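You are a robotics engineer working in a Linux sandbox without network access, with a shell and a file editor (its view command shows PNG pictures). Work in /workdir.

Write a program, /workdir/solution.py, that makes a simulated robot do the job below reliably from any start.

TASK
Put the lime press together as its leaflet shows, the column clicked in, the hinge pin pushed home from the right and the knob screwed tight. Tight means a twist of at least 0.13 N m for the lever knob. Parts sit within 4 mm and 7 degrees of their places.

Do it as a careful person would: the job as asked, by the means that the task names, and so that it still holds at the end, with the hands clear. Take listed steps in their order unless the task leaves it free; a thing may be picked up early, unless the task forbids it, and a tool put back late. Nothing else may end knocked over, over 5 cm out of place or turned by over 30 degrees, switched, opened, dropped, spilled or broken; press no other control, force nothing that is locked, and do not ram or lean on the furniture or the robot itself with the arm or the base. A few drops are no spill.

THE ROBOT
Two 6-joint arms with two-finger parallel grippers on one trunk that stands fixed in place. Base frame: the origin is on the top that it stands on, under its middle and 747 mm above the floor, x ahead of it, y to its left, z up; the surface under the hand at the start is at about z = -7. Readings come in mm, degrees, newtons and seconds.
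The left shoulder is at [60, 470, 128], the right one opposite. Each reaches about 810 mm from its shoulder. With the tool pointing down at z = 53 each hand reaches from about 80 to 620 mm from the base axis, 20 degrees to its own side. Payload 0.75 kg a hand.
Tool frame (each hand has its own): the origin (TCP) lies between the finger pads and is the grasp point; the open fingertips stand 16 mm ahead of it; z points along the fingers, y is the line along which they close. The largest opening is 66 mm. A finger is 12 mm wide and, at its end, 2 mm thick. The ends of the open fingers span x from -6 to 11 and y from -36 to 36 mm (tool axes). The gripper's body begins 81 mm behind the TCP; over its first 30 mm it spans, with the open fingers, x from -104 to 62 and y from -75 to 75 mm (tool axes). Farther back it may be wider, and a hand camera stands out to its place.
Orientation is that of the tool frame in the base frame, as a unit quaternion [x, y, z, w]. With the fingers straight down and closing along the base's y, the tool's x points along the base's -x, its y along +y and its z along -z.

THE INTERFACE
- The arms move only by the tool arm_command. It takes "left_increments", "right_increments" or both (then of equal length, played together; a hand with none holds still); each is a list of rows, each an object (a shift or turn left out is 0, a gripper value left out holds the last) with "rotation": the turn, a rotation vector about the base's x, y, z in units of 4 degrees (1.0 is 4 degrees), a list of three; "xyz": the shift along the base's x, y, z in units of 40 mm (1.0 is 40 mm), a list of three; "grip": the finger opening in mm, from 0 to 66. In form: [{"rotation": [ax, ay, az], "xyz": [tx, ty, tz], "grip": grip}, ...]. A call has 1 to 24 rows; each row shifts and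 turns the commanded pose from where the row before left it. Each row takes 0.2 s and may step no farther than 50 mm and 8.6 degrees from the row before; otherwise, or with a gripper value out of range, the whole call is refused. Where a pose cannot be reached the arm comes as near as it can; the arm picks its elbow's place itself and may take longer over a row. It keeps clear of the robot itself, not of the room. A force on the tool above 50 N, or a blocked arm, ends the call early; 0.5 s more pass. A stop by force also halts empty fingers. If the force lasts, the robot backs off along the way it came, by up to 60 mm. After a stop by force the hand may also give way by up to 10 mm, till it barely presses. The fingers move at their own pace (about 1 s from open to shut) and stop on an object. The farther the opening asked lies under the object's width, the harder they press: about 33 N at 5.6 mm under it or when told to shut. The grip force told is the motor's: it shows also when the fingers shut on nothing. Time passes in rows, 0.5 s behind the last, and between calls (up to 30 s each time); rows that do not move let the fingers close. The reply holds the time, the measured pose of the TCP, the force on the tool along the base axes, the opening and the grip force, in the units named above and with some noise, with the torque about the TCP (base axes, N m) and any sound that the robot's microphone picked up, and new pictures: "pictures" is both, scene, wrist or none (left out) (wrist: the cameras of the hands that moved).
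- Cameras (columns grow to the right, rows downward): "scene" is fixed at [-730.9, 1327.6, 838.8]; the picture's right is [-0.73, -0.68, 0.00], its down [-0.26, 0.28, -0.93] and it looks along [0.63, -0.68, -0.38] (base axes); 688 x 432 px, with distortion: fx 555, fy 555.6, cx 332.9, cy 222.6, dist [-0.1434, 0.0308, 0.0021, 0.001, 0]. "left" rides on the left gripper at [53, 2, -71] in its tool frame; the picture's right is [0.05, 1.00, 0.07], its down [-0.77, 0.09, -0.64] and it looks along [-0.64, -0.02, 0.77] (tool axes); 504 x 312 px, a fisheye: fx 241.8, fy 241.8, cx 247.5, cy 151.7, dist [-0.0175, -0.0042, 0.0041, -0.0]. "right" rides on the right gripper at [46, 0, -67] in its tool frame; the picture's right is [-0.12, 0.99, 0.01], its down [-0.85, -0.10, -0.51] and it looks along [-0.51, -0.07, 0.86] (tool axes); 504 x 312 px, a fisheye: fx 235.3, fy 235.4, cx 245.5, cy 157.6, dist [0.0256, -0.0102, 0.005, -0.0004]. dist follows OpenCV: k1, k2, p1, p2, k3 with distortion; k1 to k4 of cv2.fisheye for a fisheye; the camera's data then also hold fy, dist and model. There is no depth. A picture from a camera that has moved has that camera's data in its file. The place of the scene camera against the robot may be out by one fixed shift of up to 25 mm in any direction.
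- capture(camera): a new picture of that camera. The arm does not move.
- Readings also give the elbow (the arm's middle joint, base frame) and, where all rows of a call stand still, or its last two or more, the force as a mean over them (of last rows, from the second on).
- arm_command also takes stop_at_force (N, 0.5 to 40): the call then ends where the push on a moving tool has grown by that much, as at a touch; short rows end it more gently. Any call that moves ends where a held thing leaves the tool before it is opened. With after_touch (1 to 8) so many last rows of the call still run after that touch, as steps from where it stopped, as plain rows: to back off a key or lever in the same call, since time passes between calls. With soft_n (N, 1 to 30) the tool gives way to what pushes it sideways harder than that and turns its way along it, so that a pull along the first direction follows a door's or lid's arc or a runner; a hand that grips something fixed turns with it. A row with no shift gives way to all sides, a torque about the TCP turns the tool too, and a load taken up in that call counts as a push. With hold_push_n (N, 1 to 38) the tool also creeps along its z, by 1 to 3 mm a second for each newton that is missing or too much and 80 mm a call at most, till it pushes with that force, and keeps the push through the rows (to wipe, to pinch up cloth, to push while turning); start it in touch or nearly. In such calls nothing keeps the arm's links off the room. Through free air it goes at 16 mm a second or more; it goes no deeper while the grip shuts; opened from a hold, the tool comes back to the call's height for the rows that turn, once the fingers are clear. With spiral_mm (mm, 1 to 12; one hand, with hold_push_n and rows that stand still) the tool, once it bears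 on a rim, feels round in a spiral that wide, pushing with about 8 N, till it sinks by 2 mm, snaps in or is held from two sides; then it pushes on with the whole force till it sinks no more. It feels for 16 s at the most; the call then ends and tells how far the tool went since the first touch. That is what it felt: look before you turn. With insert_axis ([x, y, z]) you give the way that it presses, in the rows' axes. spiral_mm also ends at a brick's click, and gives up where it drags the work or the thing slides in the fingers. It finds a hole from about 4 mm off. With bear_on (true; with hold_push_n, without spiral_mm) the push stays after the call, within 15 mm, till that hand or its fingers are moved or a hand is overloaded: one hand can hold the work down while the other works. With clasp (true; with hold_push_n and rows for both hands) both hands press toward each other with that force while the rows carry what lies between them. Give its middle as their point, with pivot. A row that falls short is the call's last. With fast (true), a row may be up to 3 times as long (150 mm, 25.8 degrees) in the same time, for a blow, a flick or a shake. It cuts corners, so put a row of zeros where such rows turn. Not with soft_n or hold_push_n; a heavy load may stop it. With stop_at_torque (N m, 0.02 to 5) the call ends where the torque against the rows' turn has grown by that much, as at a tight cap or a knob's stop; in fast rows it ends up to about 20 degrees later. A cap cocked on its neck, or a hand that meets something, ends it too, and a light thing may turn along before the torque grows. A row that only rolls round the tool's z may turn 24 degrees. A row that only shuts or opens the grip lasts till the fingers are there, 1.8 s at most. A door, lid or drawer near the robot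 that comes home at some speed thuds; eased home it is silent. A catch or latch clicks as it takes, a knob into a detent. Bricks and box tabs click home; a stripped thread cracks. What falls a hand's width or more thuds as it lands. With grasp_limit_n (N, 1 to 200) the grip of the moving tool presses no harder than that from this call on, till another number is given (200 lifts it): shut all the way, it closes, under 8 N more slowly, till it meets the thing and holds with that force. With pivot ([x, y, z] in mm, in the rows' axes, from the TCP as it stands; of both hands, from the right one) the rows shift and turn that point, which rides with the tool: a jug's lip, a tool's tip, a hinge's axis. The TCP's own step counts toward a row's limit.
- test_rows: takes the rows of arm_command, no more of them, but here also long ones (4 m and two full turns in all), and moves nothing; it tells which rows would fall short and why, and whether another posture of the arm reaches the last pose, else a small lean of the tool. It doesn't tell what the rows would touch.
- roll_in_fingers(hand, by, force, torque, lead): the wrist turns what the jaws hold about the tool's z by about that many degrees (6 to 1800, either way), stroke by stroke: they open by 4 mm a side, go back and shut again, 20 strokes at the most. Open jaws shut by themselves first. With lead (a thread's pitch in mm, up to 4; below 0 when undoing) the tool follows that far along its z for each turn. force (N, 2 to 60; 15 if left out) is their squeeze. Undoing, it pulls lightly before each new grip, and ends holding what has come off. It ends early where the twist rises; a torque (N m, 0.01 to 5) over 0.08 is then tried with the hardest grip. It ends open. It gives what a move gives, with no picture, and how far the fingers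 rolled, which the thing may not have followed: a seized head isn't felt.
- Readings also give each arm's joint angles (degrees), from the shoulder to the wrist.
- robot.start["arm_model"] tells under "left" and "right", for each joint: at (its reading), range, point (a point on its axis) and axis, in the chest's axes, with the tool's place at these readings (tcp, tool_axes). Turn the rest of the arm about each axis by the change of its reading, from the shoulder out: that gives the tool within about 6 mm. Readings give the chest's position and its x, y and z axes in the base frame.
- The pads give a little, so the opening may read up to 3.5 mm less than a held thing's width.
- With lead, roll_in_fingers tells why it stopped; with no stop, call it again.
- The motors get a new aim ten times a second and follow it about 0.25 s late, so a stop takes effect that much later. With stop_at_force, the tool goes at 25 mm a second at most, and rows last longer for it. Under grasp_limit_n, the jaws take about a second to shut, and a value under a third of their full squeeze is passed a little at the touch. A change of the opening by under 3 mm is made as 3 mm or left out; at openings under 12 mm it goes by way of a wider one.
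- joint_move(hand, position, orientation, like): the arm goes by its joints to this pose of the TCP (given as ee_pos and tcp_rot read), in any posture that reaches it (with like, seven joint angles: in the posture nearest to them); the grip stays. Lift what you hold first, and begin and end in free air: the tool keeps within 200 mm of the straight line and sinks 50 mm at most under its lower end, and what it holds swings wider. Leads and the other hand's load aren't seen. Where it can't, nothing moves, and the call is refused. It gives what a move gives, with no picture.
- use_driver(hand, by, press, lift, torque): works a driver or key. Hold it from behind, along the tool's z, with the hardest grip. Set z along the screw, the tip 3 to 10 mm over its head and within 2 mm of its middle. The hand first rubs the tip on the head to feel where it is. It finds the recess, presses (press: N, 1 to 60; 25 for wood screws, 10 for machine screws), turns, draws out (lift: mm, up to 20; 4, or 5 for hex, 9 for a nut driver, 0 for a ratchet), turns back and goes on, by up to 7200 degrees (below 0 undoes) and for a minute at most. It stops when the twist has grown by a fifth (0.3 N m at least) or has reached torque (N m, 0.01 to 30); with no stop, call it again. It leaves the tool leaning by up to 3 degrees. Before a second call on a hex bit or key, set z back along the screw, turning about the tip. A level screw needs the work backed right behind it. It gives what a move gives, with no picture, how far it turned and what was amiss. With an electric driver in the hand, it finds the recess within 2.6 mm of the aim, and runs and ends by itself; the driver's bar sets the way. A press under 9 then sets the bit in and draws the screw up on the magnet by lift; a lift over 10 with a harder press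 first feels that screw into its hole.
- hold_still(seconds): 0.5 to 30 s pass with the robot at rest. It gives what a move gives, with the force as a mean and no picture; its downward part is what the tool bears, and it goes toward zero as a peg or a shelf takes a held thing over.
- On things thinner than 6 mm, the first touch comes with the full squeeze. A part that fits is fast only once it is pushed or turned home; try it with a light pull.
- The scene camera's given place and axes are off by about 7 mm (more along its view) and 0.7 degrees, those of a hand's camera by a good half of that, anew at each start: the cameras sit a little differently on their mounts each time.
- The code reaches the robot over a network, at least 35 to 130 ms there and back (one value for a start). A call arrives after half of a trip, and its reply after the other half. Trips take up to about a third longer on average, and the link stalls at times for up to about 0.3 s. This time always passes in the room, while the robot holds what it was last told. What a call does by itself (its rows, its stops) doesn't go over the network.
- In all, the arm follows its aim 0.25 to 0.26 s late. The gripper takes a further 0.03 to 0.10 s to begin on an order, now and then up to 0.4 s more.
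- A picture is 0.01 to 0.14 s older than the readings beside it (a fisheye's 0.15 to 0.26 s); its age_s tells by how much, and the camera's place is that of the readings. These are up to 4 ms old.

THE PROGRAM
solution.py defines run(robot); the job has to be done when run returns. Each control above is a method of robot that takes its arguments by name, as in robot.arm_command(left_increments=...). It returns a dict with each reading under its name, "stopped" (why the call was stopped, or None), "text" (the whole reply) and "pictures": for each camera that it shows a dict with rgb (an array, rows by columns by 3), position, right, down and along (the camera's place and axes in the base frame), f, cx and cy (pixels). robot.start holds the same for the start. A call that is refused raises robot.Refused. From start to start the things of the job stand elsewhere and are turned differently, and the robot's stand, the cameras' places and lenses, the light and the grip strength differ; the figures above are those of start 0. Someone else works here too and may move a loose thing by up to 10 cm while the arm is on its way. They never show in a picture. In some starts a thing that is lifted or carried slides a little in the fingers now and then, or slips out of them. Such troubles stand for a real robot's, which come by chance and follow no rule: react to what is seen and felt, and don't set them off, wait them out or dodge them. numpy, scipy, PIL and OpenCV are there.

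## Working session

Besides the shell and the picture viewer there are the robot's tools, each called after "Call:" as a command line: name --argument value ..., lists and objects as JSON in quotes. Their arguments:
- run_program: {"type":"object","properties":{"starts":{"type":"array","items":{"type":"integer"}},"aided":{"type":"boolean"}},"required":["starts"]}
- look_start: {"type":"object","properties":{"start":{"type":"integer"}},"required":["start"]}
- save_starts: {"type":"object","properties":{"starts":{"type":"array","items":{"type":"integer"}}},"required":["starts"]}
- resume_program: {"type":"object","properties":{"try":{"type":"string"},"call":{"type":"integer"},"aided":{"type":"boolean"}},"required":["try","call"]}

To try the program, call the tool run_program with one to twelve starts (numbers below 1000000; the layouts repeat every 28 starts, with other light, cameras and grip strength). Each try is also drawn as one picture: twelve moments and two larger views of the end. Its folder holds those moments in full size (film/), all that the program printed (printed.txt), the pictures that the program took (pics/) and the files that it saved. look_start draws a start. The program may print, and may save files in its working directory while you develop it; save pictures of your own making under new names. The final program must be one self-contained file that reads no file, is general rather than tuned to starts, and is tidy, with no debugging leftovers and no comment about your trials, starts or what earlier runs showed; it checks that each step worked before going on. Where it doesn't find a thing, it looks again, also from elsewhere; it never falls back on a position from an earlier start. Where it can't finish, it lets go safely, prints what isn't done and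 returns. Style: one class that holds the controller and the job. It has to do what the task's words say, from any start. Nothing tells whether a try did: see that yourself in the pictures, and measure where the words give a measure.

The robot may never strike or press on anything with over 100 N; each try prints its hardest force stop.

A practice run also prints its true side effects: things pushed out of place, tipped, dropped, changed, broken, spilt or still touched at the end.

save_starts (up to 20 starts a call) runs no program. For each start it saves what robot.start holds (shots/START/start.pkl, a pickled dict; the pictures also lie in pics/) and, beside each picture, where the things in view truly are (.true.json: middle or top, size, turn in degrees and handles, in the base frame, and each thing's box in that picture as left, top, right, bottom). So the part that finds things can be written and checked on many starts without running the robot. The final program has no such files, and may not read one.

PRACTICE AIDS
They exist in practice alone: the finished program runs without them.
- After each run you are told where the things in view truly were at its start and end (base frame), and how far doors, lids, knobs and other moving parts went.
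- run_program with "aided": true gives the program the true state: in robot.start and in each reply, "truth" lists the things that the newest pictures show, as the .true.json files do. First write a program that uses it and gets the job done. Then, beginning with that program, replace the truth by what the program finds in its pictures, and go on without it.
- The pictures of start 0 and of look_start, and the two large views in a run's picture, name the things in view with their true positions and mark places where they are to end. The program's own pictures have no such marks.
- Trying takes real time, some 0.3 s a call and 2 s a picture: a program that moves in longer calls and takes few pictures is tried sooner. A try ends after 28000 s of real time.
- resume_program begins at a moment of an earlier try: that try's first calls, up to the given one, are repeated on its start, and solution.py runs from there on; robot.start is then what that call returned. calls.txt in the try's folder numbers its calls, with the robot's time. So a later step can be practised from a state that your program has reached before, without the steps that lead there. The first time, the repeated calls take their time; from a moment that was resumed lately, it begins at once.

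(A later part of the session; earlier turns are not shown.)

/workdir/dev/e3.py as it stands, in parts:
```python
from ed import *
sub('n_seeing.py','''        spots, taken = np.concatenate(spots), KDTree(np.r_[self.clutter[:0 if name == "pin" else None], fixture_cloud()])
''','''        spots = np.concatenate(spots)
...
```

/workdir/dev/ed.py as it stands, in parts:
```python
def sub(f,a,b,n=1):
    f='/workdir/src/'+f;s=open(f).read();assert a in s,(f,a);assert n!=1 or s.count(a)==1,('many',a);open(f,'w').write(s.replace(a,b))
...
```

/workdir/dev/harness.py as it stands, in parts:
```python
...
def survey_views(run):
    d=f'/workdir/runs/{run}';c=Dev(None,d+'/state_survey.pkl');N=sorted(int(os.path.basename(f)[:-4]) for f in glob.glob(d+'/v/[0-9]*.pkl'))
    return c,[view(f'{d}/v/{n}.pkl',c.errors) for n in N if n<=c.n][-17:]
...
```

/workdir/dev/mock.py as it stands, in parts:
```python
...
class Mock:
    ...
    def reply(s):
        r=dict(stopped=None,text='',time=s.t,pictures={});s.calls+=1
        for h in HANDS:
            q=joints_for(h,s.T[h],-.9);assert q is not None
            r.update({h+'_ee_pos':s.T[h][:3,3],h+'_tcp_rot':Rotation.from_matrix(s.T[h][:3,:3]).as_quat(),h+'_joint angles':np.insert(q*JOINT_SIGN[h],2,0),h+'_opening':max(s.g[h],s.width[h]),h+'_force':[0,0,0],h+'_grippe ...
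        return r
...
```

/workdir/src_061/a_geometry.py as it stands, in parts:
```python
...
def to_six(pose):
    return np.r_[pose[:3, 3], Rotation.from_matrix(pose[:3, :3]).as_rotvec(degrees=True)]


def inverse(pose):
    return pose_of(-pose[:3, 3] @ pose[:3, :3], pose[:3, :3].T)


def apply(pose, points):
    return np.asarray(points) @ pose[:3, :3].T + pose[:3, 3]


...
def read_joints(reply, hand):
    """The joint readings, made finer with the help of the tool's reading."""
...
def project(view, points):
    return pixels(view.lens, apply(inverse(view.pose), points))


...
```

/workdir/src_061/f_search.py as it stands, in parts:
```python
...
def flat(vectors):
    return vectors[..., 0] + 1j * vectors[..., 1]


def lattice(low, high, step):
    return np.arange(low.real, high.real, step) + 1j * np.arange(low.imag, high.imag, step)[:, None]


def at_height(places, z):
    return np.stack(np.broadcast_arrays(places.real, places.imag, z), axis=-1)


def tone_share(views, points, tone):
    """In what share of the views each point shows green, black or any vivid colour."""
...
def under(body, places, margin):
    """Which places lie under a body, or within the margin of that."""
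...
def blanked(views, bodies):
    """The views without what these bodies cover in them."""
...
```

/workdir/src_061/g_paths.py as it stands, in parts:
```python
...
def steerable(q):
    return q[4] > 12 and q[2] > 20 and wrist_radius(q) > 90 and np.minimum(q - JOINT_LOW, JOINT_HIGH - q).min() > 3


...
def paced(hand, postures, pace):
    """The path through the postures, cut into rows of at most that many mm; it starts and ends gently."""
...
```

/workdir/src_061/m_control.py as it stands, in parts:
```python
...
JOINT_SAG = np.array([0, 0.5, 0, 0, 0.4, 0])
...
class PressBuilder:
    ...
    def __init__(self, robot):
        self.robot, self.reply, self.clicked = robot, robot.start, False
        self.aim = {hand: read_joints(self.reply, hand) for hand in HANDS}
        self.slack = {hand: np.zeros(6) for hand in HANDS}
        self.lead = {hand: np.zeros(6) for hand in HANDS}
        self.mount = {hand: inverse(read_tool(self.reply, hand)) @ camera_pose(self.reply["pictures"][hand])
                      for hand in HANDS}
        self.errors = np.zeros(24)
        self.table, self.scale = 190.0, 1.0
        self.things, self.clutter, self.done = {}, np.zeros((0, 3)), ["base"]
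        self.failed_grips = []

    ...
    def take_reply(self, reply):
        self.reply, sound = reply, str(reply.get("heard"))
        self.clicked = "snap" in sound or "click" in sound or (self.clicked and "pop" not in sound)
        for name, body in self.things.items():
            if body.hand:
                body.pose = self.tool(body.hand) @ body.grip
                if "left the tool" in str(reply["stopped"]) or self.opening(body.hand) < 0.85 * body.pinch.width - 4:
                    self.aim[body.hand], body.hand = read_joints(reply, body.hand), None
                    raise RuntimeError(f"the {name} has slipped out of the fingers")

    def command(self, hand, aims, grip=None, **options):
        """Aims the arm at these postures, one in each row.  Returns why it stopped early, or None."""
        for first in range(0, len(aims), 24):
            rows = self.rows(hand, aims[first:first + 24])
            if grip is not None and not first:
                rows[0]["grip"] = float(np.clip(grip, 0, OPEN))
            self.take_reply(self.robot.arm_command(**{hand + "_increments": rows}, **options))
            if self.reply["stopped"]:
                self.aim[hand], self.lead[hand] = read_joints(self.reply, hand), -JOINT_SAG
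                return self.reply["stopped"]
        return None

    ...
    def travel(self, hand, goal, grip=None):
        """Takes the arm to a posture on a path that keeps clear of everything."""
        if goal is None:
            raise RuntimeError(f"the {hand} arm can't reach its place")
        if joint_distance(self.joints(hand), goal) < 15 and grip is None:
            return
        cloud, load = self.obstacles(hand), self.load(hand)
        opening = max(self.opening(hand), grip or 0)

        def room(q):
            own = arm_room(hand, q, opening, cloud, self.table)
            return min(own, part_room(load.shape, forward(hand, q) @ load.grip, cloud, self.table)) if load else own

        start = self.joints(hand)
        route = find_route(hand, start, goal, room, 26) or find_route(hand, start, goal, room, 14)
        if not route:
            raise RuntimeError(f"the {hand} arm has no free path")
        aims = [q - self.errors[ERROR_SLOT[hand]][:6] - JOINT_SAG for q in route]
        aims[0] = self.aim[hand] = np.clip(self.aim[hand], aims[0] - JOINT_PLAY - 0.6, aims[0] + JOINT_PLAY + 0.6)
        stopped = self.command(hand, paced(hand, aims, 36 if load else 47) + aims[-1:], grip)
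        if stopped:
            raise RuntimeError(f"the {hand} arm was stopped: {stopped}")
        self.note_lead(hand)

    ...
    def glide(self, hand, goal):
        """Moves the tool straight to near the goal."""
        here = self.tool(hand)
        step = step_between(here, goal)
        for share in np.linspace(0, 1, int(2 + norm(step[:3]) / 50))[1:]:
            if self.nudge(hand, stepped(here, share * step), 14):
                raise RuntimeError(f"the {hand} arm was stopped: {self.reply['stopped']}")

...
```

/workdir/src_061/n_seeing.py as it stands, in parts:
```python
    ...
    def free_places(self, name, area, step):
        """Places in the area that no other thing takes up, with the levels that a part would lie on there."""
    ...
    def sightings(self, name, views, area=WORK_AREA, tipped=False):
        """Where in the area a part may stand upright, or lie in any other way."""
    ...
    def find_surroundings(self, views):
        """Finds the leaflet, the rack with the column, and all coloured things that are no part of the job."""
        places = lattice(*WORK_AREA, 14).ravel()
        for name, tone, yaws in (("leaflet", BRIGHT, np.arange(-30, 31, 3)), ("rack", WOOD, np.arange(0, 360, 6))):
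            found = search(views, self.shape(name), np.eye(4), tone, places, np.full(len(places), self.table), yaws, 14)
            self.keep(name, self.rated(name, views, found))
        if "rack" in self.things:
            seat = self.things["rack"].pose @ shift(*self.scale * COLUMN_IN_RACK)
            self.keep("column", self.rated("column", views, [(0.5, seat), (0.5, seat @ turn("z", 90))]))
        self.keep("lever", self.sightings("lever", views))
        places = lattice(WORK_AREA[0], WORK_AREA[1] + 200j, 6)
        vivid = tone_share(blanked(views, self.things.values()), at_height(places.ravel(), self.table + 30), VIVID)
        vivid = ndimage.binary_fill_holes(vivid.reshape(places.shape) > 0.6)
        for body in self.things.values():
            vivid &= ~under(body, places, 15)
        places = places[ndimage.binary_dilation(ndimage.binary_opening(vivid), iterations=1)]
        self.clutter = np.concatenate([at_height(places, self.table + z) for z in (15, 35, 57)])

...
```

```bash
cd /workdir/dev && cat ed.py | head -30 && python - <<'E'
from ed import *
sub('m_control','''        self.robot, self.reply, self.clicked = robot, robot.start, False
''','''        self.robot, self.reply, self.stopped, self.clicked = robot, robot.start, None, False
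''')
sub('m_control','''        self.reply, sound = reply, str(reply.get("heard"))
''','''        self.reply, sound = reply, str(reply.get("heard"))
        self.stopped = reply["stopped"] or next((why for key, why in reply.items() if "out of reach" in key), None)
''')
sub('m_control','''            if self.reply["stopped"]:
                self.aim[hand], self.lead[hand] = read_joints(self.reply, hand), -JOINT_SAG
                return self.reply["stopped"]
''','''            if self.stopped:
                self.aim[hand], self.lead[hand] = read_joints(self.reply, hand), -JOINT_SAG
                return self.stopped
''')
sub('m_control','''        stopped = self.command(hand, paced(hand, aims, 36 if load else 47) + aims[-1:], grip)
        if stopped:
            raise RuntimeError(f"the {hand} arm was stopped: {stopped}")
''','''        if self.command(hand, paced(hand, aims, 36 if load else 47) + aims[-1:], grip):
            raise RuntimeError(f"the {hand} arm was stopped: {self.stopped}")
''')
sub('m_control','''{self.reply['stopped']}''','''{self.stopped}''')
sub('g_paths','q[4] > 12 and q[2] > 20','q[4] > 12 and q[2] > 34')
E
grep -n "stopped" ../src/*.py; H=60 ./lg 066_start105 | cut -c1-200 | head -70
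```

```text
def sub(f,a,b,n=1):
    f='/workdir/src/'+f;s=open(f).read();assert a in s,(f,a);assert n!=1 or s.count(a)==1,('many',a);open(f,'w').write(s.replace(a,b))
def between(f,a,b,new):
    f='/workdir/src/'+f;s=open(f).read();i=s.index(a);j=s.index(b,i+1) if b else len(s);open(f,'w').write(s[:i]+new+s[j:])
def redef(f,new):
    """replace the def whose name starts new"""
    import re
    new=new.strip('\n');head=re.search(r'^( *)def (\w+)\(',new,re.M);ind=head.group(1)
    f='/workdir/src/'+f;L=open(f).read().split('\n');i=next(k for k,l in enumerate(L) if l.startswith(head.group(0)))
    j=next((k for k in range(i+1,len(L)) if L[k].strip() and len(L[k])-len(L[k].lstrip())<=len(ind)),len(L))
    while not L[j-1].strip(): j-=1
    open(f,'w').write('\n'.join(L[:i]+new.split('\n')+L[j:]))
../src/m_control.py:76:                if "left the tool" in str(reply["stopped"]) or self.opening(body.hand) < 0.85 * body.pinch.width - 4:
../src/m_control.py:81:        """Aims the arm at these postures, one in each row.  Returns why it stopped early, or None."""
../src/m_control.py:87:            if self.reply["stopped"]:
../src/m_control.py:89:                return self.reply["stopped"]
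../src/m_control.py:121:        stopped = self.command(hand, paced(hand, aims, 36 if load else 47) + aims[-1:], grip)
../src/m_control.py:122:        if stopped:
../src/m_control.py:123:            raise RuntimeError(f"the {hand} arm was stopped: {stopped}")
../src/m_control.py:150:                raise RuntimeError(f"the {hand} arm was stopped: {self.reply['stopped']}")
../src/p_handling.py:475:            stopped = self.nudge(hand, shift(*ahead * way) @ twisted)
../src/p_handling.py:478:                stopped = stopped or self.command(arm, [self.aim[arm] + harder])
../src/p_handling.py:481:            if stopped or stalled or abs(went(other)) > 12 or depths[-1] > needed:
scale .95 table -4.1 bas49 hol71 hea69 lea71 rac70 col66 lev62 fun58 con69 spr59 pin69 kno83 cup40
site [360.28 -54.35] 139.41 ['cup', 'knob'] 11 36.18
54 !! Trying again, as no hand can move the cup.
64 m1 press s0.71/355 [.4 -1.3 .5 -.1 .1 0]
91 m2 cup s0.54/48 [23.2 4.8 -13.5 -1.4 -9.2 -1.3]
91 !! Trying again, as no hand can move the cup.
101 m1 press s0.70/383 [.4 -.3 -.4 -.1 .1 0]
182 m2NO cup s0.41/108 [2.6 9.7 4.2 -.2 -1.9 .3]
242 m1 cup s0.68/153 [.1 .7 1.1 -3.2 -.5 -2.6]
242 !! Trying again, as no hand can move the cup.
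252 m1 press s0.70/422 [.2 -.1 .2 0 0 -.1]
275 m1 cup s0.70/153 [.1 .5 -.4 -2.9 -.4 -6.2]
275 !! Trying again, as no hand can move the cup.
285 m1 press s0.70/420 [-.1 .5 0 0 0 -.1]
308 m2NO cup s0.41/173 [-1.3 -.4 1.1 4.6 1.2 .7]
314 m2NO cup s0.26/160 [-5.9 -4 5.9 -1.8 3.9 -3.8]
320 m2NO cup s0.32/153 [-1.8 2.5 .5 1.6 -2.8 .2]
380 m2NO cup s0.34/97 [4 3.2 -.3 1.2 -2.8 1.3]
386 m2NO cup s0.30/152 [-3.3 -1.1 6.3 9.9 -6.1 -.4]
446 m1 cup s0.70/265 [0 .3 .5 -.1 -.5 .6]
446 # grasp cup right c2.3 [1 0 43 0 170 0]
449 m1 cup s0.75/167 [.4 0 .1 0 0 .6]
455 adv .6 n5 [.6 .9 -.5] r0.2 F [0 0 2]
456 grip 47.5 32.2
459 m1 cup s0.76/164 [0 -.9 .2 -.1 -.4 .1]
462 m1 cup s0.73/164 [.1 .1 -.1 0 .2 0]
466 adv -.3 n4 [-.3 .7 .3] r0.2 F [1 0 2]
470 adv 9.2 n4 [-1.5 -.5 -9.2] r0.6 F [0 1 13]
476 m1 cup s0.69/169 [.2 -.3 0 0 1 .3]
477 # grasp knob left c0.0 [0 0 26 0 180 0]
480 m1 knob s0.80/53 [.8 -1.6 .7 -.1 -.1 .5]
485 adv .8 n4 [-.2 -1.2 -.8] r0.5 F [-2 4 1]
486 grip 29.3 31.9
489 m1 knob s0.80/55 [.7 .6 -2 -.2 2.2 0]
492 m1 knob s0.80/54 [0 0 0 0 1.5 0]
498 adv .8 n6 [-.1 1.3 -.8] r0.5 F [-1 9 10]
500 adv 11.7 n2 [-.1 1.5 -11.7] r0.4 F [-1 3 17]
506 m1 knob s0.79/52 [.5 -1 -1.8 -.3 0 .4]
507 # grasp base right c0.4 [1 0 64 0 170 0]
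510 m1 base s0.67/310 [-.7 1.4 -.2 .1 -.1 .1]
516 adv -.1 n5 [0 .7 .2] r0.2 F [1 0 2]
517 grip 34.1 32.2
563 m1 press s0.70/321 [-.5 .5 -.1 -.1 .1 0]
564 # grasp column left c0.4 [-5 0 94 0 135 0]
567 m1 column s0.79/119 [.9 -.3 .7 .2 0 -1]
573 adv -.6 n5 [-.1 0 .8] r0.2 F [-2 3 1]
574 grip 12.5 32.4
578 m1 column s0.82/98 [.6 -.4 .2 -.1 .6 .2]
581 m1 column s0.82/103 [.2 0 .5 0 -.3 0]
586 m1 press s0.73/200 [15.1 -6.1 .1 0 0 -.1]
589 adv -2.0 n2 [.3 -.1 2] r0.2 F [3 -9 0]
598 m1 column s0.77/329 [-.2 0 -.7 -.1 -.7 0]
598 m column s0.76/327 [.1 0 -.4 0 .1 0] press s0.74/370 [4.1 -1.1 0 0 0 -.2]
598 m column s0.76/327 [-.2 0 0 0 0 0] base s0.74/370 [.1 -.1 0 -.1 .1 0]
608 adv 3.8 n10 [.2 -.6 -3.8] r0.1 F [-1 2 1]
613 adv .5 n4 [-.5 .3 .5] r0.4 F [3 -5 -3]
623 m1 column s0.78/307 [0 .1 1.2 .1 -.1 -.1]
623 m column s0.77/306 [1.3 0 .7 0 .2 0] press s0.73/349 [.2 .3 .8 0 0 -.2]
623 m column s0.77/305 [-.3 0 -.1 0 0 0] base s0.73/349 [-.1 -.1 .1 -.1 0 0]
625 adv 1.0 n2 [-.3 .4 -1] r0.1 F [4 -8 1]Traceback (most recent call last):
  File "<stdin>", line 2, in <module>
  File "/workdir/dev/ed.py", line 2, in sub
    f='/workdir/src/'+f;s=open(f).read();assert a in s,(f,a);assert n!=1 or s.count(a)==1,('many',a);open(f,'w').write(s.replace(a,b))
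                          ~~~~^^^
FileNotFoundError: [Errno 2] No such file or directory: '/workdir/src/m_control'
```

```bash
cd /workdir && cat src/f_search.py; cat runs/066_start105/printed.txt | cut -c1-200 | head -20
```

```text
# ---------------------------------------------------------------- searching the table

# Here places and turns on the table are complex numbers.
CHART_STEP = 2.0
WORK_AREA = (-30 - 600j, 720 + 420j)
VIVID = "vivid"


def flat(vectors):
    return vectors[..., 0] + 1j * vectors[..., 1]


def lattice(low, high, step):
    return np.arange(low.real, high.real, step) + 1j * np.arange(low.imag, high.imag, step)[:, None]


def at_height(places, z):
    return np.stack(np.broadcast_arrays(places.real, places.imag, z), axis=-1)


def tone_share(views, points, tone):
    """In what share of the views each point shows green, black or any vivid colour."""
    hits, count = np.zeros(len(points)), np.full(len(points), 0.3)
    for view in views:
        if tone == GREEN:
            mask = (view.image[..., 3] > 7) & (view.image[..., 1] > 1.08 * view.image[..., 2])
        elif tone == BLACK:
            red = view.image[..., 0]
            mask = (red < 0.6 * np.median(red[view.clear > 0])) | (red < 0.6 * cv2.blur(red, (61, 61)))
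            mask &= view.image[..., 3] < 12
        else:
            hue = np.log((view.image[..., 0:3:2] + 20) / (view.image[..., 1:2] + 20))
            wood = np.median(hue[view.clear > 0], axis=0)
            mask = norm(hue - np.clip(hue @ wood / (wood @ wood), 0, 1.3)[..., None] * wood) > 0.2
        spots = np.clip(project(view, points).round().astype(int), 0, np.subtract(mask.shape[::-1], 1))
        shown = view.clear[spots[:, 1], spots[:, 0]]
        hits += shown * cv2.dilate(mask.astype(np.uint8), np.ones((5, 5)))[spots[:, 1], spots[:, 0]]
        count += shown
    return hits / count


def under(body, places, margin):
    """Which places lie under a body, or within the margin of that."""
    rim = cv2.convexHull(apply(body.pose, body.shape.cloud)[:, :2].astype(np.float32))[:, 0] @ (1, 1j)
    sides = np.roll(rim, -1) - rim
    inside = np.abs(places - rim.mean()) < 2 * body.shape.radius + margin
    inside[inside] = (((places[inside, None] - rim) / sides).imag * np.abs(sides)).min(axis=1, initial=999) > -margin
    return inside


def blanked(views, bodies):
    """The views without what these bodies cover in them."""
    copies = [Record(**{**vars(view), "clear": view.clear.copy()}) for view in views]
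    for view, body in itertools.product(copies, bodies):
        points = apply(inverse(view.pose) @ body.pose, body.shape.cloud)
        spots = pixels(view.lens, points[unit(points)[:, 2] > 0.3]).round().astype(np.int32)
        if len(spots):
            cv2.fillConvexPoly(view.clear, cv2.convexHull(spots), 0)
            cv2.polylines(view.clear, [cv2.convexHull(spots)], True, 0, 7)
    return copies


def chart_of(view, places, z, tone, blur):
    """The view's edges as they fall on a level plane: their doubled direction, the tone's slope, and the mask."""
    spots = cv2.resize(project(view, at_height(cv2.resize(places.view(float).reshape(*places.shape, 2), None, fx=0.25,
                                                          fy=0.25) @ (1, 1j), z)), places.shape[::-1])
    image, clear = sample(view.image, spots), sample(view.clear, spots, cv2.INTER_NEAREST)
    dx, dy = (cv2.Sobel(image, -1, k, 1 - k, scale=1 / 8) for k in (1, 0))
    xx, yy, xy = (np.einsum("ijk,ijk->ij", a, b) for a, b in ((dx, dx), (dy, dy), (dx, dy)))
    gain, tone = clear / (xx + yy + np.float32(view.grain ** 2)), unit(np.array(tone)).astype(np.float32)
    field = np.dstack([(xx - yy) * gain, 2 * xy * gain, dx @ tone * np.sqrt(gain), dy @ tone * np.sqrt(gain)])
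    return cv2.GaussianBlur(field, (0, 0), blur / CHART_STEP), clear


def templates_of(shape, rest, tone, count):
    """Edge points of the resting shape from 24 sides and 4 heights, and what a chart should hold at them."""
    points, wanted = [], []
    for side, rise in np.ndindex(24, 4):
        eye = apply(turn("z", 15 * side) @ turn("y", -35 - 15 * rise), (max(350, 2 * shape.radius), 0, 0))
        local, normal, weight, tones, _ = contours(shape, apply(inverse(rest), eye))
        chosen = np.searchsorted(np.cumsum(weight), weight.sum() * (np.arange(count) + 0.5) / count)
        way = np.exp(-1j * np.angle(flat(normal[chosen] @ rest[:3, :3].T)))
        points.append(apply(rest, local[chosen]))
        wanted.append(np.c_[way ** 2, -way * (tones[chosen] @ unit(np.array(tone)))])
    return np.array(points, np.float32), np.array(wanted, np.complex64)


def search(views, shape, rest, tone, places, levels, yaws, step, count=40):
    """The poses in which the resting shape best matches the views, with their scores.

    Each of the places, which lie a step apart, is tried at its level and with each of the yaws.
    """
    points, wanted = templates_of(shape, rest, tone, count)
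    offsets, heights, floor = flat(points), points[..., 2], levels.min()
    turns = np.tile(np.exp(1j * np.radians(yaws)), len(places)).astype(np.complex64)
    places, levels = np.repeat(places, len(yaws)).astype(np.complex64), np.repeat(levels, len(yaws)).astype(np.float32)
    border = (np.abs(offsets).max() + min(1.5 * heights.max(), 300) + 10) * (1 + 1j)
    corner = complex(places.real.min(), places.imag.min()) - border
    area = lattice(corner, complex(places.real.max(), places.imag.max()) + border, CHART_STEP)
    total, shown = np.zeros(len(places)), np.full(len(places), 0.1 * len(views))
    for view in views:
        field, clear = chart_of(view, area, floor, tone, 0.4 * step)
        foot, height = complex(flat(view.pose[:3, 3])), float(view.pose[2, 3])
        reach = cv2.dilate(clear, np.ones((int(shape.radius / CHART_STEP),) * 2))
        cell = (places - corner) / CHART_STEP
        rise = np.degrees(np.arctan2(height - levels, np.abs(foot - places)))
        near = np.flatnonzero((reach[cell.imag.astype(int), cell.real.astype(int)] > 0) & (rise > 25))
        for some in np.array_split(near, 1 + len(near) // 4000) if len(near) else ():
            side = np.round(np.angle((foot - places[some]) / turns[some], deg=True) / 15).astype(int) % 24
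            kind = 4 * side + np.clip(np.round((rise[some] - 35) / 15), 0, 3).astype(int)
            stretch = float(height - floor) / np.maximum(height - levels[some, None] - heights[kind], 20)
            spots = (places[some, None] - foot + turns[some, None] * offsets[kind]) * stretch + complex(foot - corner)
            spots = (spots / CHART_STEP).view(np.float32).reshape(len(some), count, 2)
            match = np.einsum("ijk,ijk->ki", cv2.remap(field, spots, None, cv2.INTER_LINEAR).view(np.complex64),
                              wanted[kind])
            weight = np.sin(np.radians(rise[some])) ** 2 / count
            total[some] += weight * (match[0] / turns[some] ** 2 + match[1] / turns[some]).real
            shown[some] += weight * cv2.remap(clear, spots, None, cv2.INTER_NEAREST).sum(axis=1)
    score, found = total / shown, []
    while len(found) < 4 and score.max() > 0.6 * (found[0][0] if found else 0):
        best = score.argmax()
        pose = shift(*at_height(places[best], levels[best])) @ turn("z", np.angle(turns[best], deg=True)) @ rest
        found.append((score[best], pose))
        score[(np.abs(places - places[best]) < 25) & ((turns / turns[best]).real > 0)] = 0
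    return found


def turned_by_hole(views, knob):
    """The knob's pose.  Its outline is much the same either way up, but its hole shows as a darker spot."""
    centre, length = apply(knob.pose, knob.shape.middle), knob.shape.middle[2]
    rises = np.linspace(-0.999, 0.999, 900)
    ways = at_height(np.sqrt(1 - rises ** 2) * np.exp(2.4j * np.arange(900)), rises)
    across, mouths = unit(np.cross(ways, UP)), centre + length * ways
    ring = np.stack([across * np.cos(k / 2) + np.cross(ways, across) * np.sin(k / 2) for k in range(12)], axis=1)
    depth, shown = np.zeros(len(ways)), np.full(len(ways), 0.1)
    for view in views:
        inner, outer = (project(view, mouths[:, None] + share * length * ring) for share in (0.12, 0.47))
        sight = view.pose[:3, 3] - mouths
        weight = np.clip(4 * dot(unit(sight), ways) - 1.2, 0, 1) * (150 / norm(sight)) ** 3
        weight *= sample(view.clear, outer, cv2.INTER_NEAREST).min(axis=1)
        inner, outer = (np.sort(sample(view.image, spots)[..., :3].mean(axis=2)) + 6 for spots in (inner, outer))
        depth, shown = depth + weight * np.log(outer[:, 1] / inner.mean(axis=1)), shown + weight
    down = -knob.pose[:3, 2]
    if (depth / shown).max() > 0.3:
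        down = ways[np.argmax(depth / shown)]
    elif shown[np.argmax(ways @ down)] > 1:
        down = -UP
    swing = Rotation.align_vectors([down], [-knob.pose[:3, 2]])[0].as_matrix()
    return pose_of(centre, swing) @ shift(*-centre) @ knob.pose
```

```bash
cd /workdir/dev && python - <<'E'
from ed import *
sub('m_control.py','''        self.robot, self.reply, self.clicked = robot, robot.start, False
''','''        self.robot, self.reply, self.stopped, self.clicked = robot, robot.start, None, False
''')
sub('m_control.py','''        self.reply, sound = reply, str(reply.get("heard"))
''','''        self.reply, sound = reply, str(reply.get("heard"))
        self.stopped = reply["stopped"] or next((why for key, why in reply.items() if "out of reach" in key), None)
''')
sub('m_control.py','''            if self.reply["stopped"]:
                self.aim[hand], self.lead[hand] = read_joints(self.reply, hand), -JOINT_SAG
                return self.reply["stopped"]
''','''            if self.stopped:
                self.aim[hand], self.lead[hand] = read_joints(self.reply, hand), -JOINT_SAG
                return self.stopped
''')
sub('m_control.py','''        stopped = self.command(hand, paced(hand, aims, 36 if load else 47) + aims[-1:], grip)
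        if stopped:
            raise RuntimeError(f"the {hand} arm was stopped: {stopped}")
''','''        if self.command(hand, paced(hand, aims, 36 if load else 47) + aims[-1:], grip):
            raise RuntimeError(f"the {hand} arm was stopped: {self.stopped}")
''')
sub('m_control.py','''{self.reply['stopped']}''','''{self.stopped}''')
sub('g_paths.py','q[4] > 12 and q[2] > 20','q[4] > 12 and q[2] > 34')
E
cat > t42.py <<'E'
from harness import *
c,V=survey_views('066_start105')
print({k:v for k,v in c.truth['cup'].items() if k!='box'}); print(to_six(c.things['cup'].pose).round(), to_six(c.things['leaflet'].pose).round())
t=np.array(c.truth['cup'].get('middle') or c.truth['cup'].get('top'))
del c.things['cup']
pl,lv=c.free_places('cup',WORK_AREA,4);print('nearest free',np.abs(pl-flat(t)).min())
print('clutter near',np.abs(flat(c.clutter)-flat(t)).min())
for b in c.sightings('cup',V): print(to_six(b.pose).round(),b.support,b.merit)
ims=[]
for v in V:
    p=project(v,t[None])[0]
    if 0<p[0]<504 and 0<p[1]<312 and apply(inverse(v.pose),t)[2]>0:
        im=v.rgb.copy()
        for q in project(v,c.clutter[len(c.clutter)//3:2*len(c.clutter)//3]): cv2.circle(im,tuple(int(x) for x in q),0,(255,0,255),1)
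        ims.append(im)
ims=(ims+[ims[0]*0]*4)[:4]
cv2.imwrite('/tmp/a.png',np.vstack([np.hstack(ims[:2]),np.hstack(ims[2:])])[...,::-1])
E
python t42.py
```

```text
{'name': 'steel juice cup', 'centre': [413.0, -384.0, 22.0], 'size': [49.0, 49.0, 48.0], 'yaw': -111.0, 'tilt': 0, 'foot_top_z': [-2.0, 45.0]}
[400. -64.  53.  26. 178.   1.] [ 517. -318.   -3.    1.   -5.    1.]Traceback (most recent call last):
  File "/workdir/dev/t42.py", line 6, in <module>
    pl,lv=c.free_places('cup',WORK_AREA,4);print('nearest free',np.abs(pl-flat(t)).min())
                                                                          ~~~~^^^
  File "SRC", line 813, in flat
    return vectors[..., 0] + 1j * vectors[..., 1]
           ~~~~~~~^^^^^^^^
IndexError: too many indices for array: array is 0-dimensional, but 1 were indexed
```

View /tmp/a.png

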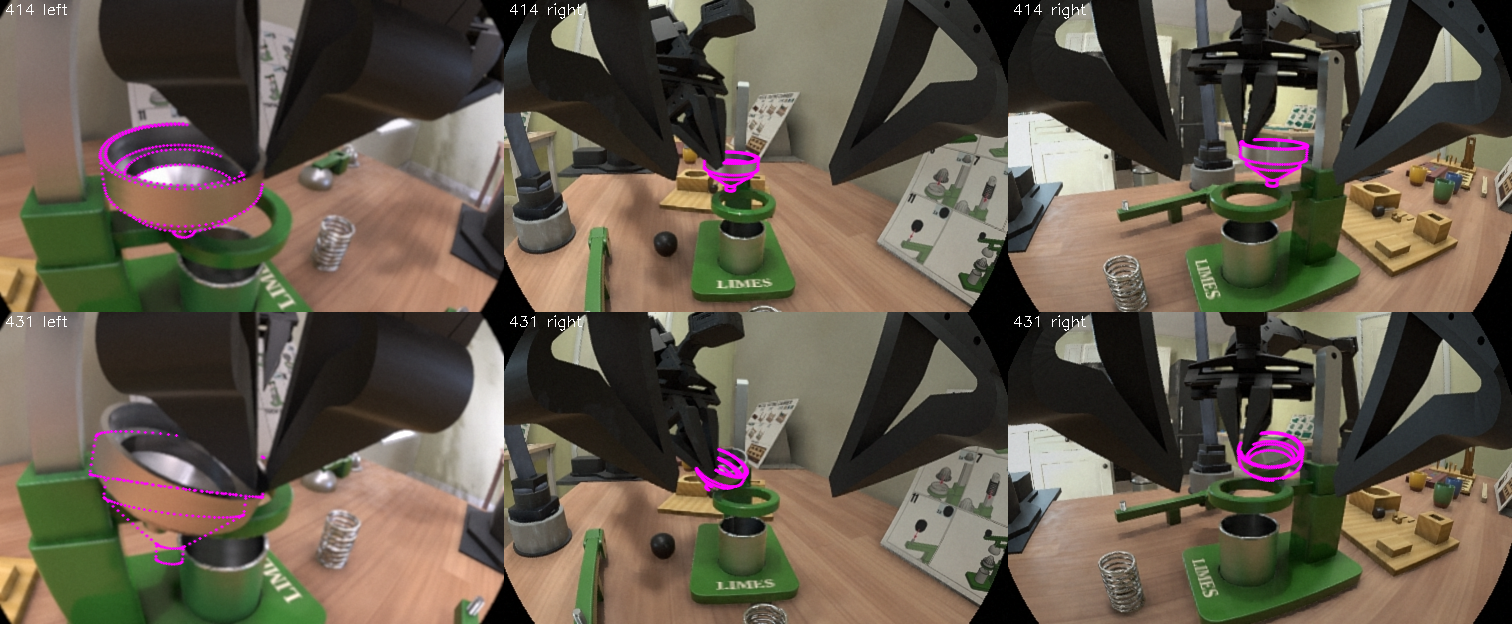

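```bash
cd /workdir/dev && sed -i "s/c.truth\['cup'\].get('middle') or c.truth\['cup'\].get('top')/c.truth['cup']['centre']/" t42.py && python t42.py
```

```text
{'name': 'steel juice cup', 'centre': [413.0, -384.0, 22.0], 'size': [49.0, 49.0, 48.0], 'yaw': -111.0, 'tilt': 0, 'foot_top_z': [-2.0, 45.0]}
[400. -64.  53.  26. 178.   1.] [ 517. -318.   -3.    1.   -5.    1.]
nearest free 13.601470508735444
clutter near 5.0
[400. -64.   9.   0.  -0.   2.] 0.2150242018781189 0.3585444465534411
[354. 182.   3.   1.   0.  -2.] 0.23916883150658214 0.3445818470137927
[12. 17. -5.  0. -0. -3.] 0.2267892409666504 0.33863288534061237
[ 243. -551.   -8.    0.    1.    1.] 0.20154623507773511 0.33323669931096667
```

View /tmp/a.png

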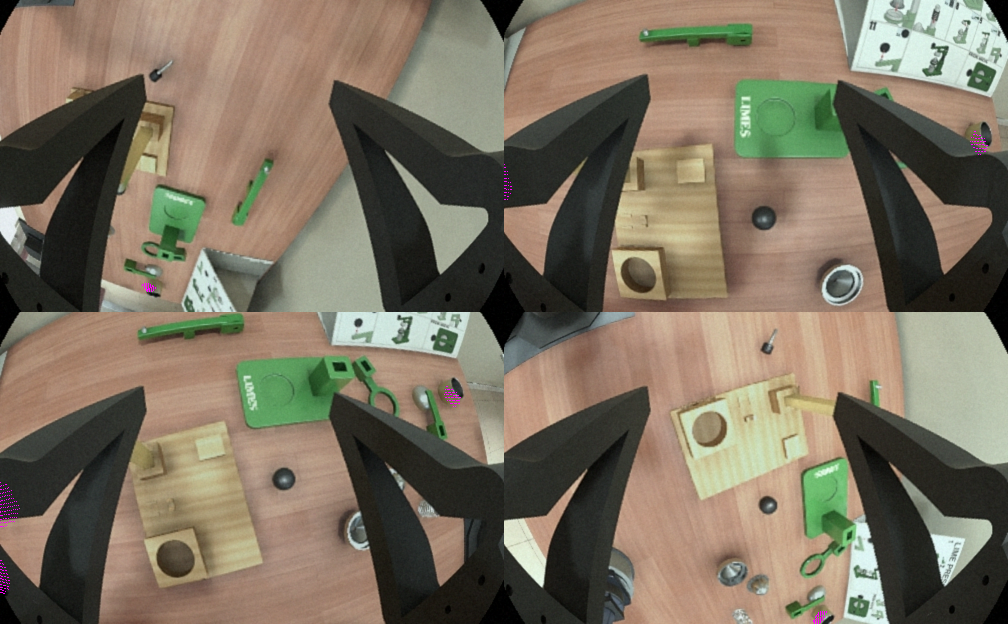

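```bash
cd /workdir/dev && cat t38.py | head -30; cat > t43.py <<'E'
from harness import *
from multiprocessing import Pool
def f(d):
    c,views=survey_views(os.path.basename(d));out=[]
    for n in ('funnel','cone','spring','pin','knob','cup'): c.things.pop(n,None)
    places = lattice(WORK_AREA[0], WORK_AREA[1] + 200j, 6)
    sh = tone_share(blanked(views, c.things.values()), at_height(places.ravel(), c.table + 30), VIVID).reshape(places.shape)
    vivid = ndimage.binary_fill_holes(sh > 0.6)
    for body in c.things.values(): vivid &= ~under(body, places, 15)
    lab,N=ndimage.label(ndimage.binary_opening(vivid))
    for k in range(1,N+1):
        p=places[lab==k].mean();n,t=min(c.truth.items(),key=lambda x:abs(flat(np.array(x[1]['centre']))-p))
        out.append((n if abs(flat(np.array(t['centre']))-p)<45 else f'none',int((lab==k).sum()),round(sh[lab==k].max(),2),np.round(p),d[-3:]))
    return out
D=[d for d in sorted(glob.glob('/workdir/runs/0[56][0-9]_*')) if os.path.exists(d+'/state_survey.pkl') and os.path.exists(d+'/v')]
R=sum(Pool(8).map(f,D),[]);print(len(D))
for n in sorted({r[0] for r in R}): print(n,sorted((r[1],float(r[2]))+((r[3],r[4]) if n=='none' else ()) for r in R if r[0]==n)[:(14 if n=='none' else 8)],max(r[1] for r in R if r[0]==n),sum(r[0]==n for r in R))
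E
python t43.py | sed 's/np.complex128//g'
```

```text
from harness import *
for d in sorted(glob.glob('/workdir/runs/059*')+glob.glob('/workdir/runs/060*'))[int(sys.argv[1])::2]:
    c,V=survey_views(d[14:]);names=[*ROUND,'pin'];old={n:c.things.pop(n) for n in names};t=time.time()
    c.find_small_parts(V,names)
    print(d[-2:],*[f"{n[:3]} {old[n].support*100:.0f}>"+(f"{c.things[n].support*100:.0f} d{norm(c.things[n].pose[:3,3]-old[n].pose[:3,3]):.0f} t{angle_between(c.things[n].pose[:3,2],UP):.0f}|" if n in c.things else 'NONE|') for n in names],round(time.time()-t),flush=True)
44
blue clay cup [(5, 0.87), (18, 0.77), (50, 0.87), (50, 0.87), (66, 0.96), (70, 0.94), (73, 0.95), (80, 0.87)] 356 42
cup [(37, 0.97)] 37 1
green clay cup [(72, 0.97), (84, 0.97), (84, 0.97), (87, 0.95), (89, 0.97), (90, 0.96), (91, 0.97), (93, 0.96)] 204 33
none [(5, 0.7, (432+588j), 't91'), (5, 0.77, (228+612j), '103'), (5, 0.77, (240+612j), 't30'), (5, 0.77, (264+498j), 't44'), (5, 0.77, (312+612j), '101'), (5, 0.77, (408+570j), 't48'), (5, 0.77, (414+612j), 't48'), (8, 0.77, (255+612j), 't87'), (10, 0.61, (194-508j), '101'), (12, 0.61, (528+609j), 't38'), (14, 0.91, (227+610j), 't33'), (15, 0.87, (255+611j), 't31'), (16, 0.77, (255+510j), 't48'), (16, 0.77, (279+606j), '103')] 554 63
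yellow clay cup [(5, 0.61), (8, 0.68), (22, 0.87), (25, 0.95), (97, 0.77), (97, 0.87), (117, 0.93), (121, 0.94)] 368 39
```

```bash
cd /workdir/dev && sed -i '$d' t43.py && cat >> t43.py <<'E'
print(*[(r[0][:5],r[1],complex(r[3])) for r in sorted(R,key=lambda r:r[1]) if r[1]<100 and r[3].imag<480])
E
python t43.py
```

```text
44
('yello', 5, (276+450j)) ('yello', 8, (183+375j)) ('none', 10, (194-508j)) ('yello', 25, (163+406j)) ('cup', 37, (398-366j)) ('none', 65, (668-515j)) ('none', 70, (661-513j)) ('green', 72, (332+317j)) ('green', 84, (331+315j)) ('green', 84, (348+355j)) ('green', 87, (354+447j)) ('green', 89, (348+358j)) ('green', 90, (302+359j)) ('green', 91, (356+308j)) ('green', 93, (291+373j)) ('green', 94, (301+357j)) ('green', 95, (292+374j)) ('green', 95, (351+381j)) ('green', 96, (354+307j)) ('green', 96, (276+352j)) ('green', 97, (383+397j)) ('green', 98, (321+346j))
```

```bash
cd /workdir/dev && python - <<'E'
from ed import *
sub('n_seeing.py','''        places = places[ndimage.binary_dilation(ndimage.binary_opening(vivid), iterations=1)]
''','''        # Small patches are only colours mirrored in steel.
        patches = ndimage.label(ndimage.binary_opening(vivid))[0]
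        places = places[ndimage.binary_dilation((patches > 0) & (np.bincount(patches.ravel())[patches] > 55))]
''')
E
grep -n "self.stopped" ../src/m_control.py | head; grep -n "q\[2\] > 34" ../src/g_paths.py; ./lg 066_start105 1200 1300 | cut -c1-180 | head -30; python calls.py 066_start105 right 556 564 | cut -c1-200
```

```text
35:        self.robot, self.reply, self.stopped, self.clicked = robot, robot.start, None, False
72:        self.stopped = reply["stopped"] or next((why for key, why in reply.items() if "out of reach" in key), None)
88:            if self.stopped:
90:                return self.stopped
123:            raise RuntimeError(f"the {hand} arm was stopped: {self.stopped}")
150:                raise RuntimeError(f"the {hand} arm was stopped: {self.stopped}")
78:    return q[4] > 12 and q[2] > 34 and wrist_radius(q) > 90 and np.minimum(q - JOINT_LOW, JOINT_HIGH - q).min() > 3
1202 m1 press s0.62/319 [-1.4 .2 -1.2 0 0 .3]
1202 m1 head s0.62/258 [1.1 -.7 -.2 .2 -.2 -.6]
1202 ## fitted head 1202
1203 # grasp lever left c0.5 [55 0 39 -174 0 47]
1206 m1 lever s0.68/137 [.7 -1.9 2 1.4 .2 -.1]
1212 adv -.6 n5 [-.4 .9 .2] r0.1 F [-10 5 0]
1213 grip 14.1 31.9
1216 m1 lever s0.65/93 [1.6 -.1 -.8 .2 -1.1 0]
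1219 m1 lever s0.64/93 [.3 0 -.1 0 .3 0]
1224 m2 press s0.57/238 [.7 .3 -.1 0 0 -1]
1226 adv -1.7 n0 [5.8 -7.7 1.5] r0.6 F [-3 7 -3]
1233 m1 lever s0.60/327 [.9 .1 -.1 0 -.7 .1]
1233 m lever s0.59/319 [-.1 0 .1 0 0 0] press s0.61/491 [-.1 -.2 .4 0 0 .4]
1233 m lever s0.60/324 [.3 0 -.2 0 -.1 -.1] column s0.70/75 [-.2 .2 .2 -.1 .1 -.1]
1241 adv -2.0 n8 [.6 0 1.6] r0.4 F [5 -10 2]
1243 m1 lever s0.65/95 [-.8 0 .1 0 .4 -.1]
1243 adv -.1 n0 [.3 -.3 -.3] r0.4 F [6 -11 3]
1250 adv 4.1 n7 [-.5 -.6 -3.6] r0.6 F [2 -4 1]
1259 m2 press s0.60/316 [.6 -.4 -.6 0 -.1 .1]
1259 m1 lever s0.62/303 [.9 1 -.5 0 -1.6 -.4]
1259 ## fitted lever 1259
1260 # grasp pin left c2.9 [-4 0 19 0 180 0]
1263 m1 pin s0.62/55 [1.3 -.3 -.1 -.5 .5 -3.4]
1272 adv -.4 n8 [.3 -.5 .3] r0.3 F [0 0 2]
1273 grip 15.6 32.2
1276 m1 pin s0.72/59 [-.3 .7 0 -.2 .9 -.3]
1279 m1 pin s0.75/59 [0 .2 -.1 0 .2 -.1]
1283 adv .9 n4 [.2 -1.3 -.9] r0.1 F [-1 4 1]
1287 adv 10.2 n4 [.2 .6 -10.2] r0.1 F [-1 6 17]
1293 m2 pin s0.63/65 [-2.7 5.8 -.8 -.2 .1 1.6]
556 arm_ 1 cmd [ 2.64 -4.    4.2 ] pos [357.9, -56.7, 56.9] q [ 51.33  35.52  70.46   7.63  74.87 -91.6 ] F [0.6, 5.7, -2.5] o 34.1 31.8 
557 arm_ 1 cmd [ 5.84  0.76 12.36] pos [362.7, -59.0, 57.4] q [ 50.68  35.46  70.5    7.85  74.54 -90.67] F [0.7, 6.5, -10.3] o 34.3 32.1 
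558 arm_ 3 cmd [-16.88   4.4  -21.44] pos [365.6, -61.0, 57.5] q [ 50.29  35.45  70.49   7.81  74.53 -90.35] F [5.9, 5.0, -0.9] o 34.1 31.9 
559 arm_ 3 cmd [0. 0. 0.] pos [363.9, -59.8, 57.7] q [ 50.52  35.43  70.49   7.82  74.54 -90.36] F [3.4, 4.1, 0.5] o 42.2 0.1 
560 arm_ 4 cmd [ 7.   -6.64 50.72] pos [367.0, -65.5, 97.5] q [ 49.79  33.48  66.11   7.77  81.6  -90.38] F [-0.7, 0.2, -3.0] o 42.2 0.0 
561 arm_ 3 cmd [0. 0. 0.] pos [368.7, -66.7, 99.0] q [ 49.76  33.27  66.13   7.24  81.57 -89.97] F [1.7, 1.7, -3.1] o 66.0 0.0 
562 hold 0 cmd  pos [368.7, -66.7, 99.1] q [ 49.76  33.26  66.12   7.25  81.58 -89.97] F [1.3, 0.8, -2.2] o 66.0 0.1 
564 arm_ 21 cmd [ -84.36 -373.96  238.8 ] pos [288.4, -436.8, 356.8] q [ 10.87 -35.18  99.5   -2.99  90.68   0.73] F [3.3, 0.3, 3.1] o 66.0 0.1 
```

```bash
cd /workdir && cp dev/whole.py solution.py && cat solution.py && ls dev/STOP 2>/dev/null; df -h . | tail -1
```

```text
import sys; sys.path.insert(0,'/workdir/dev')
from harness import *
def run(robot):
    c=Dev(robot);guarded(c,c.build)
/dev/vda        252G  9.7G   72G  12% /
```

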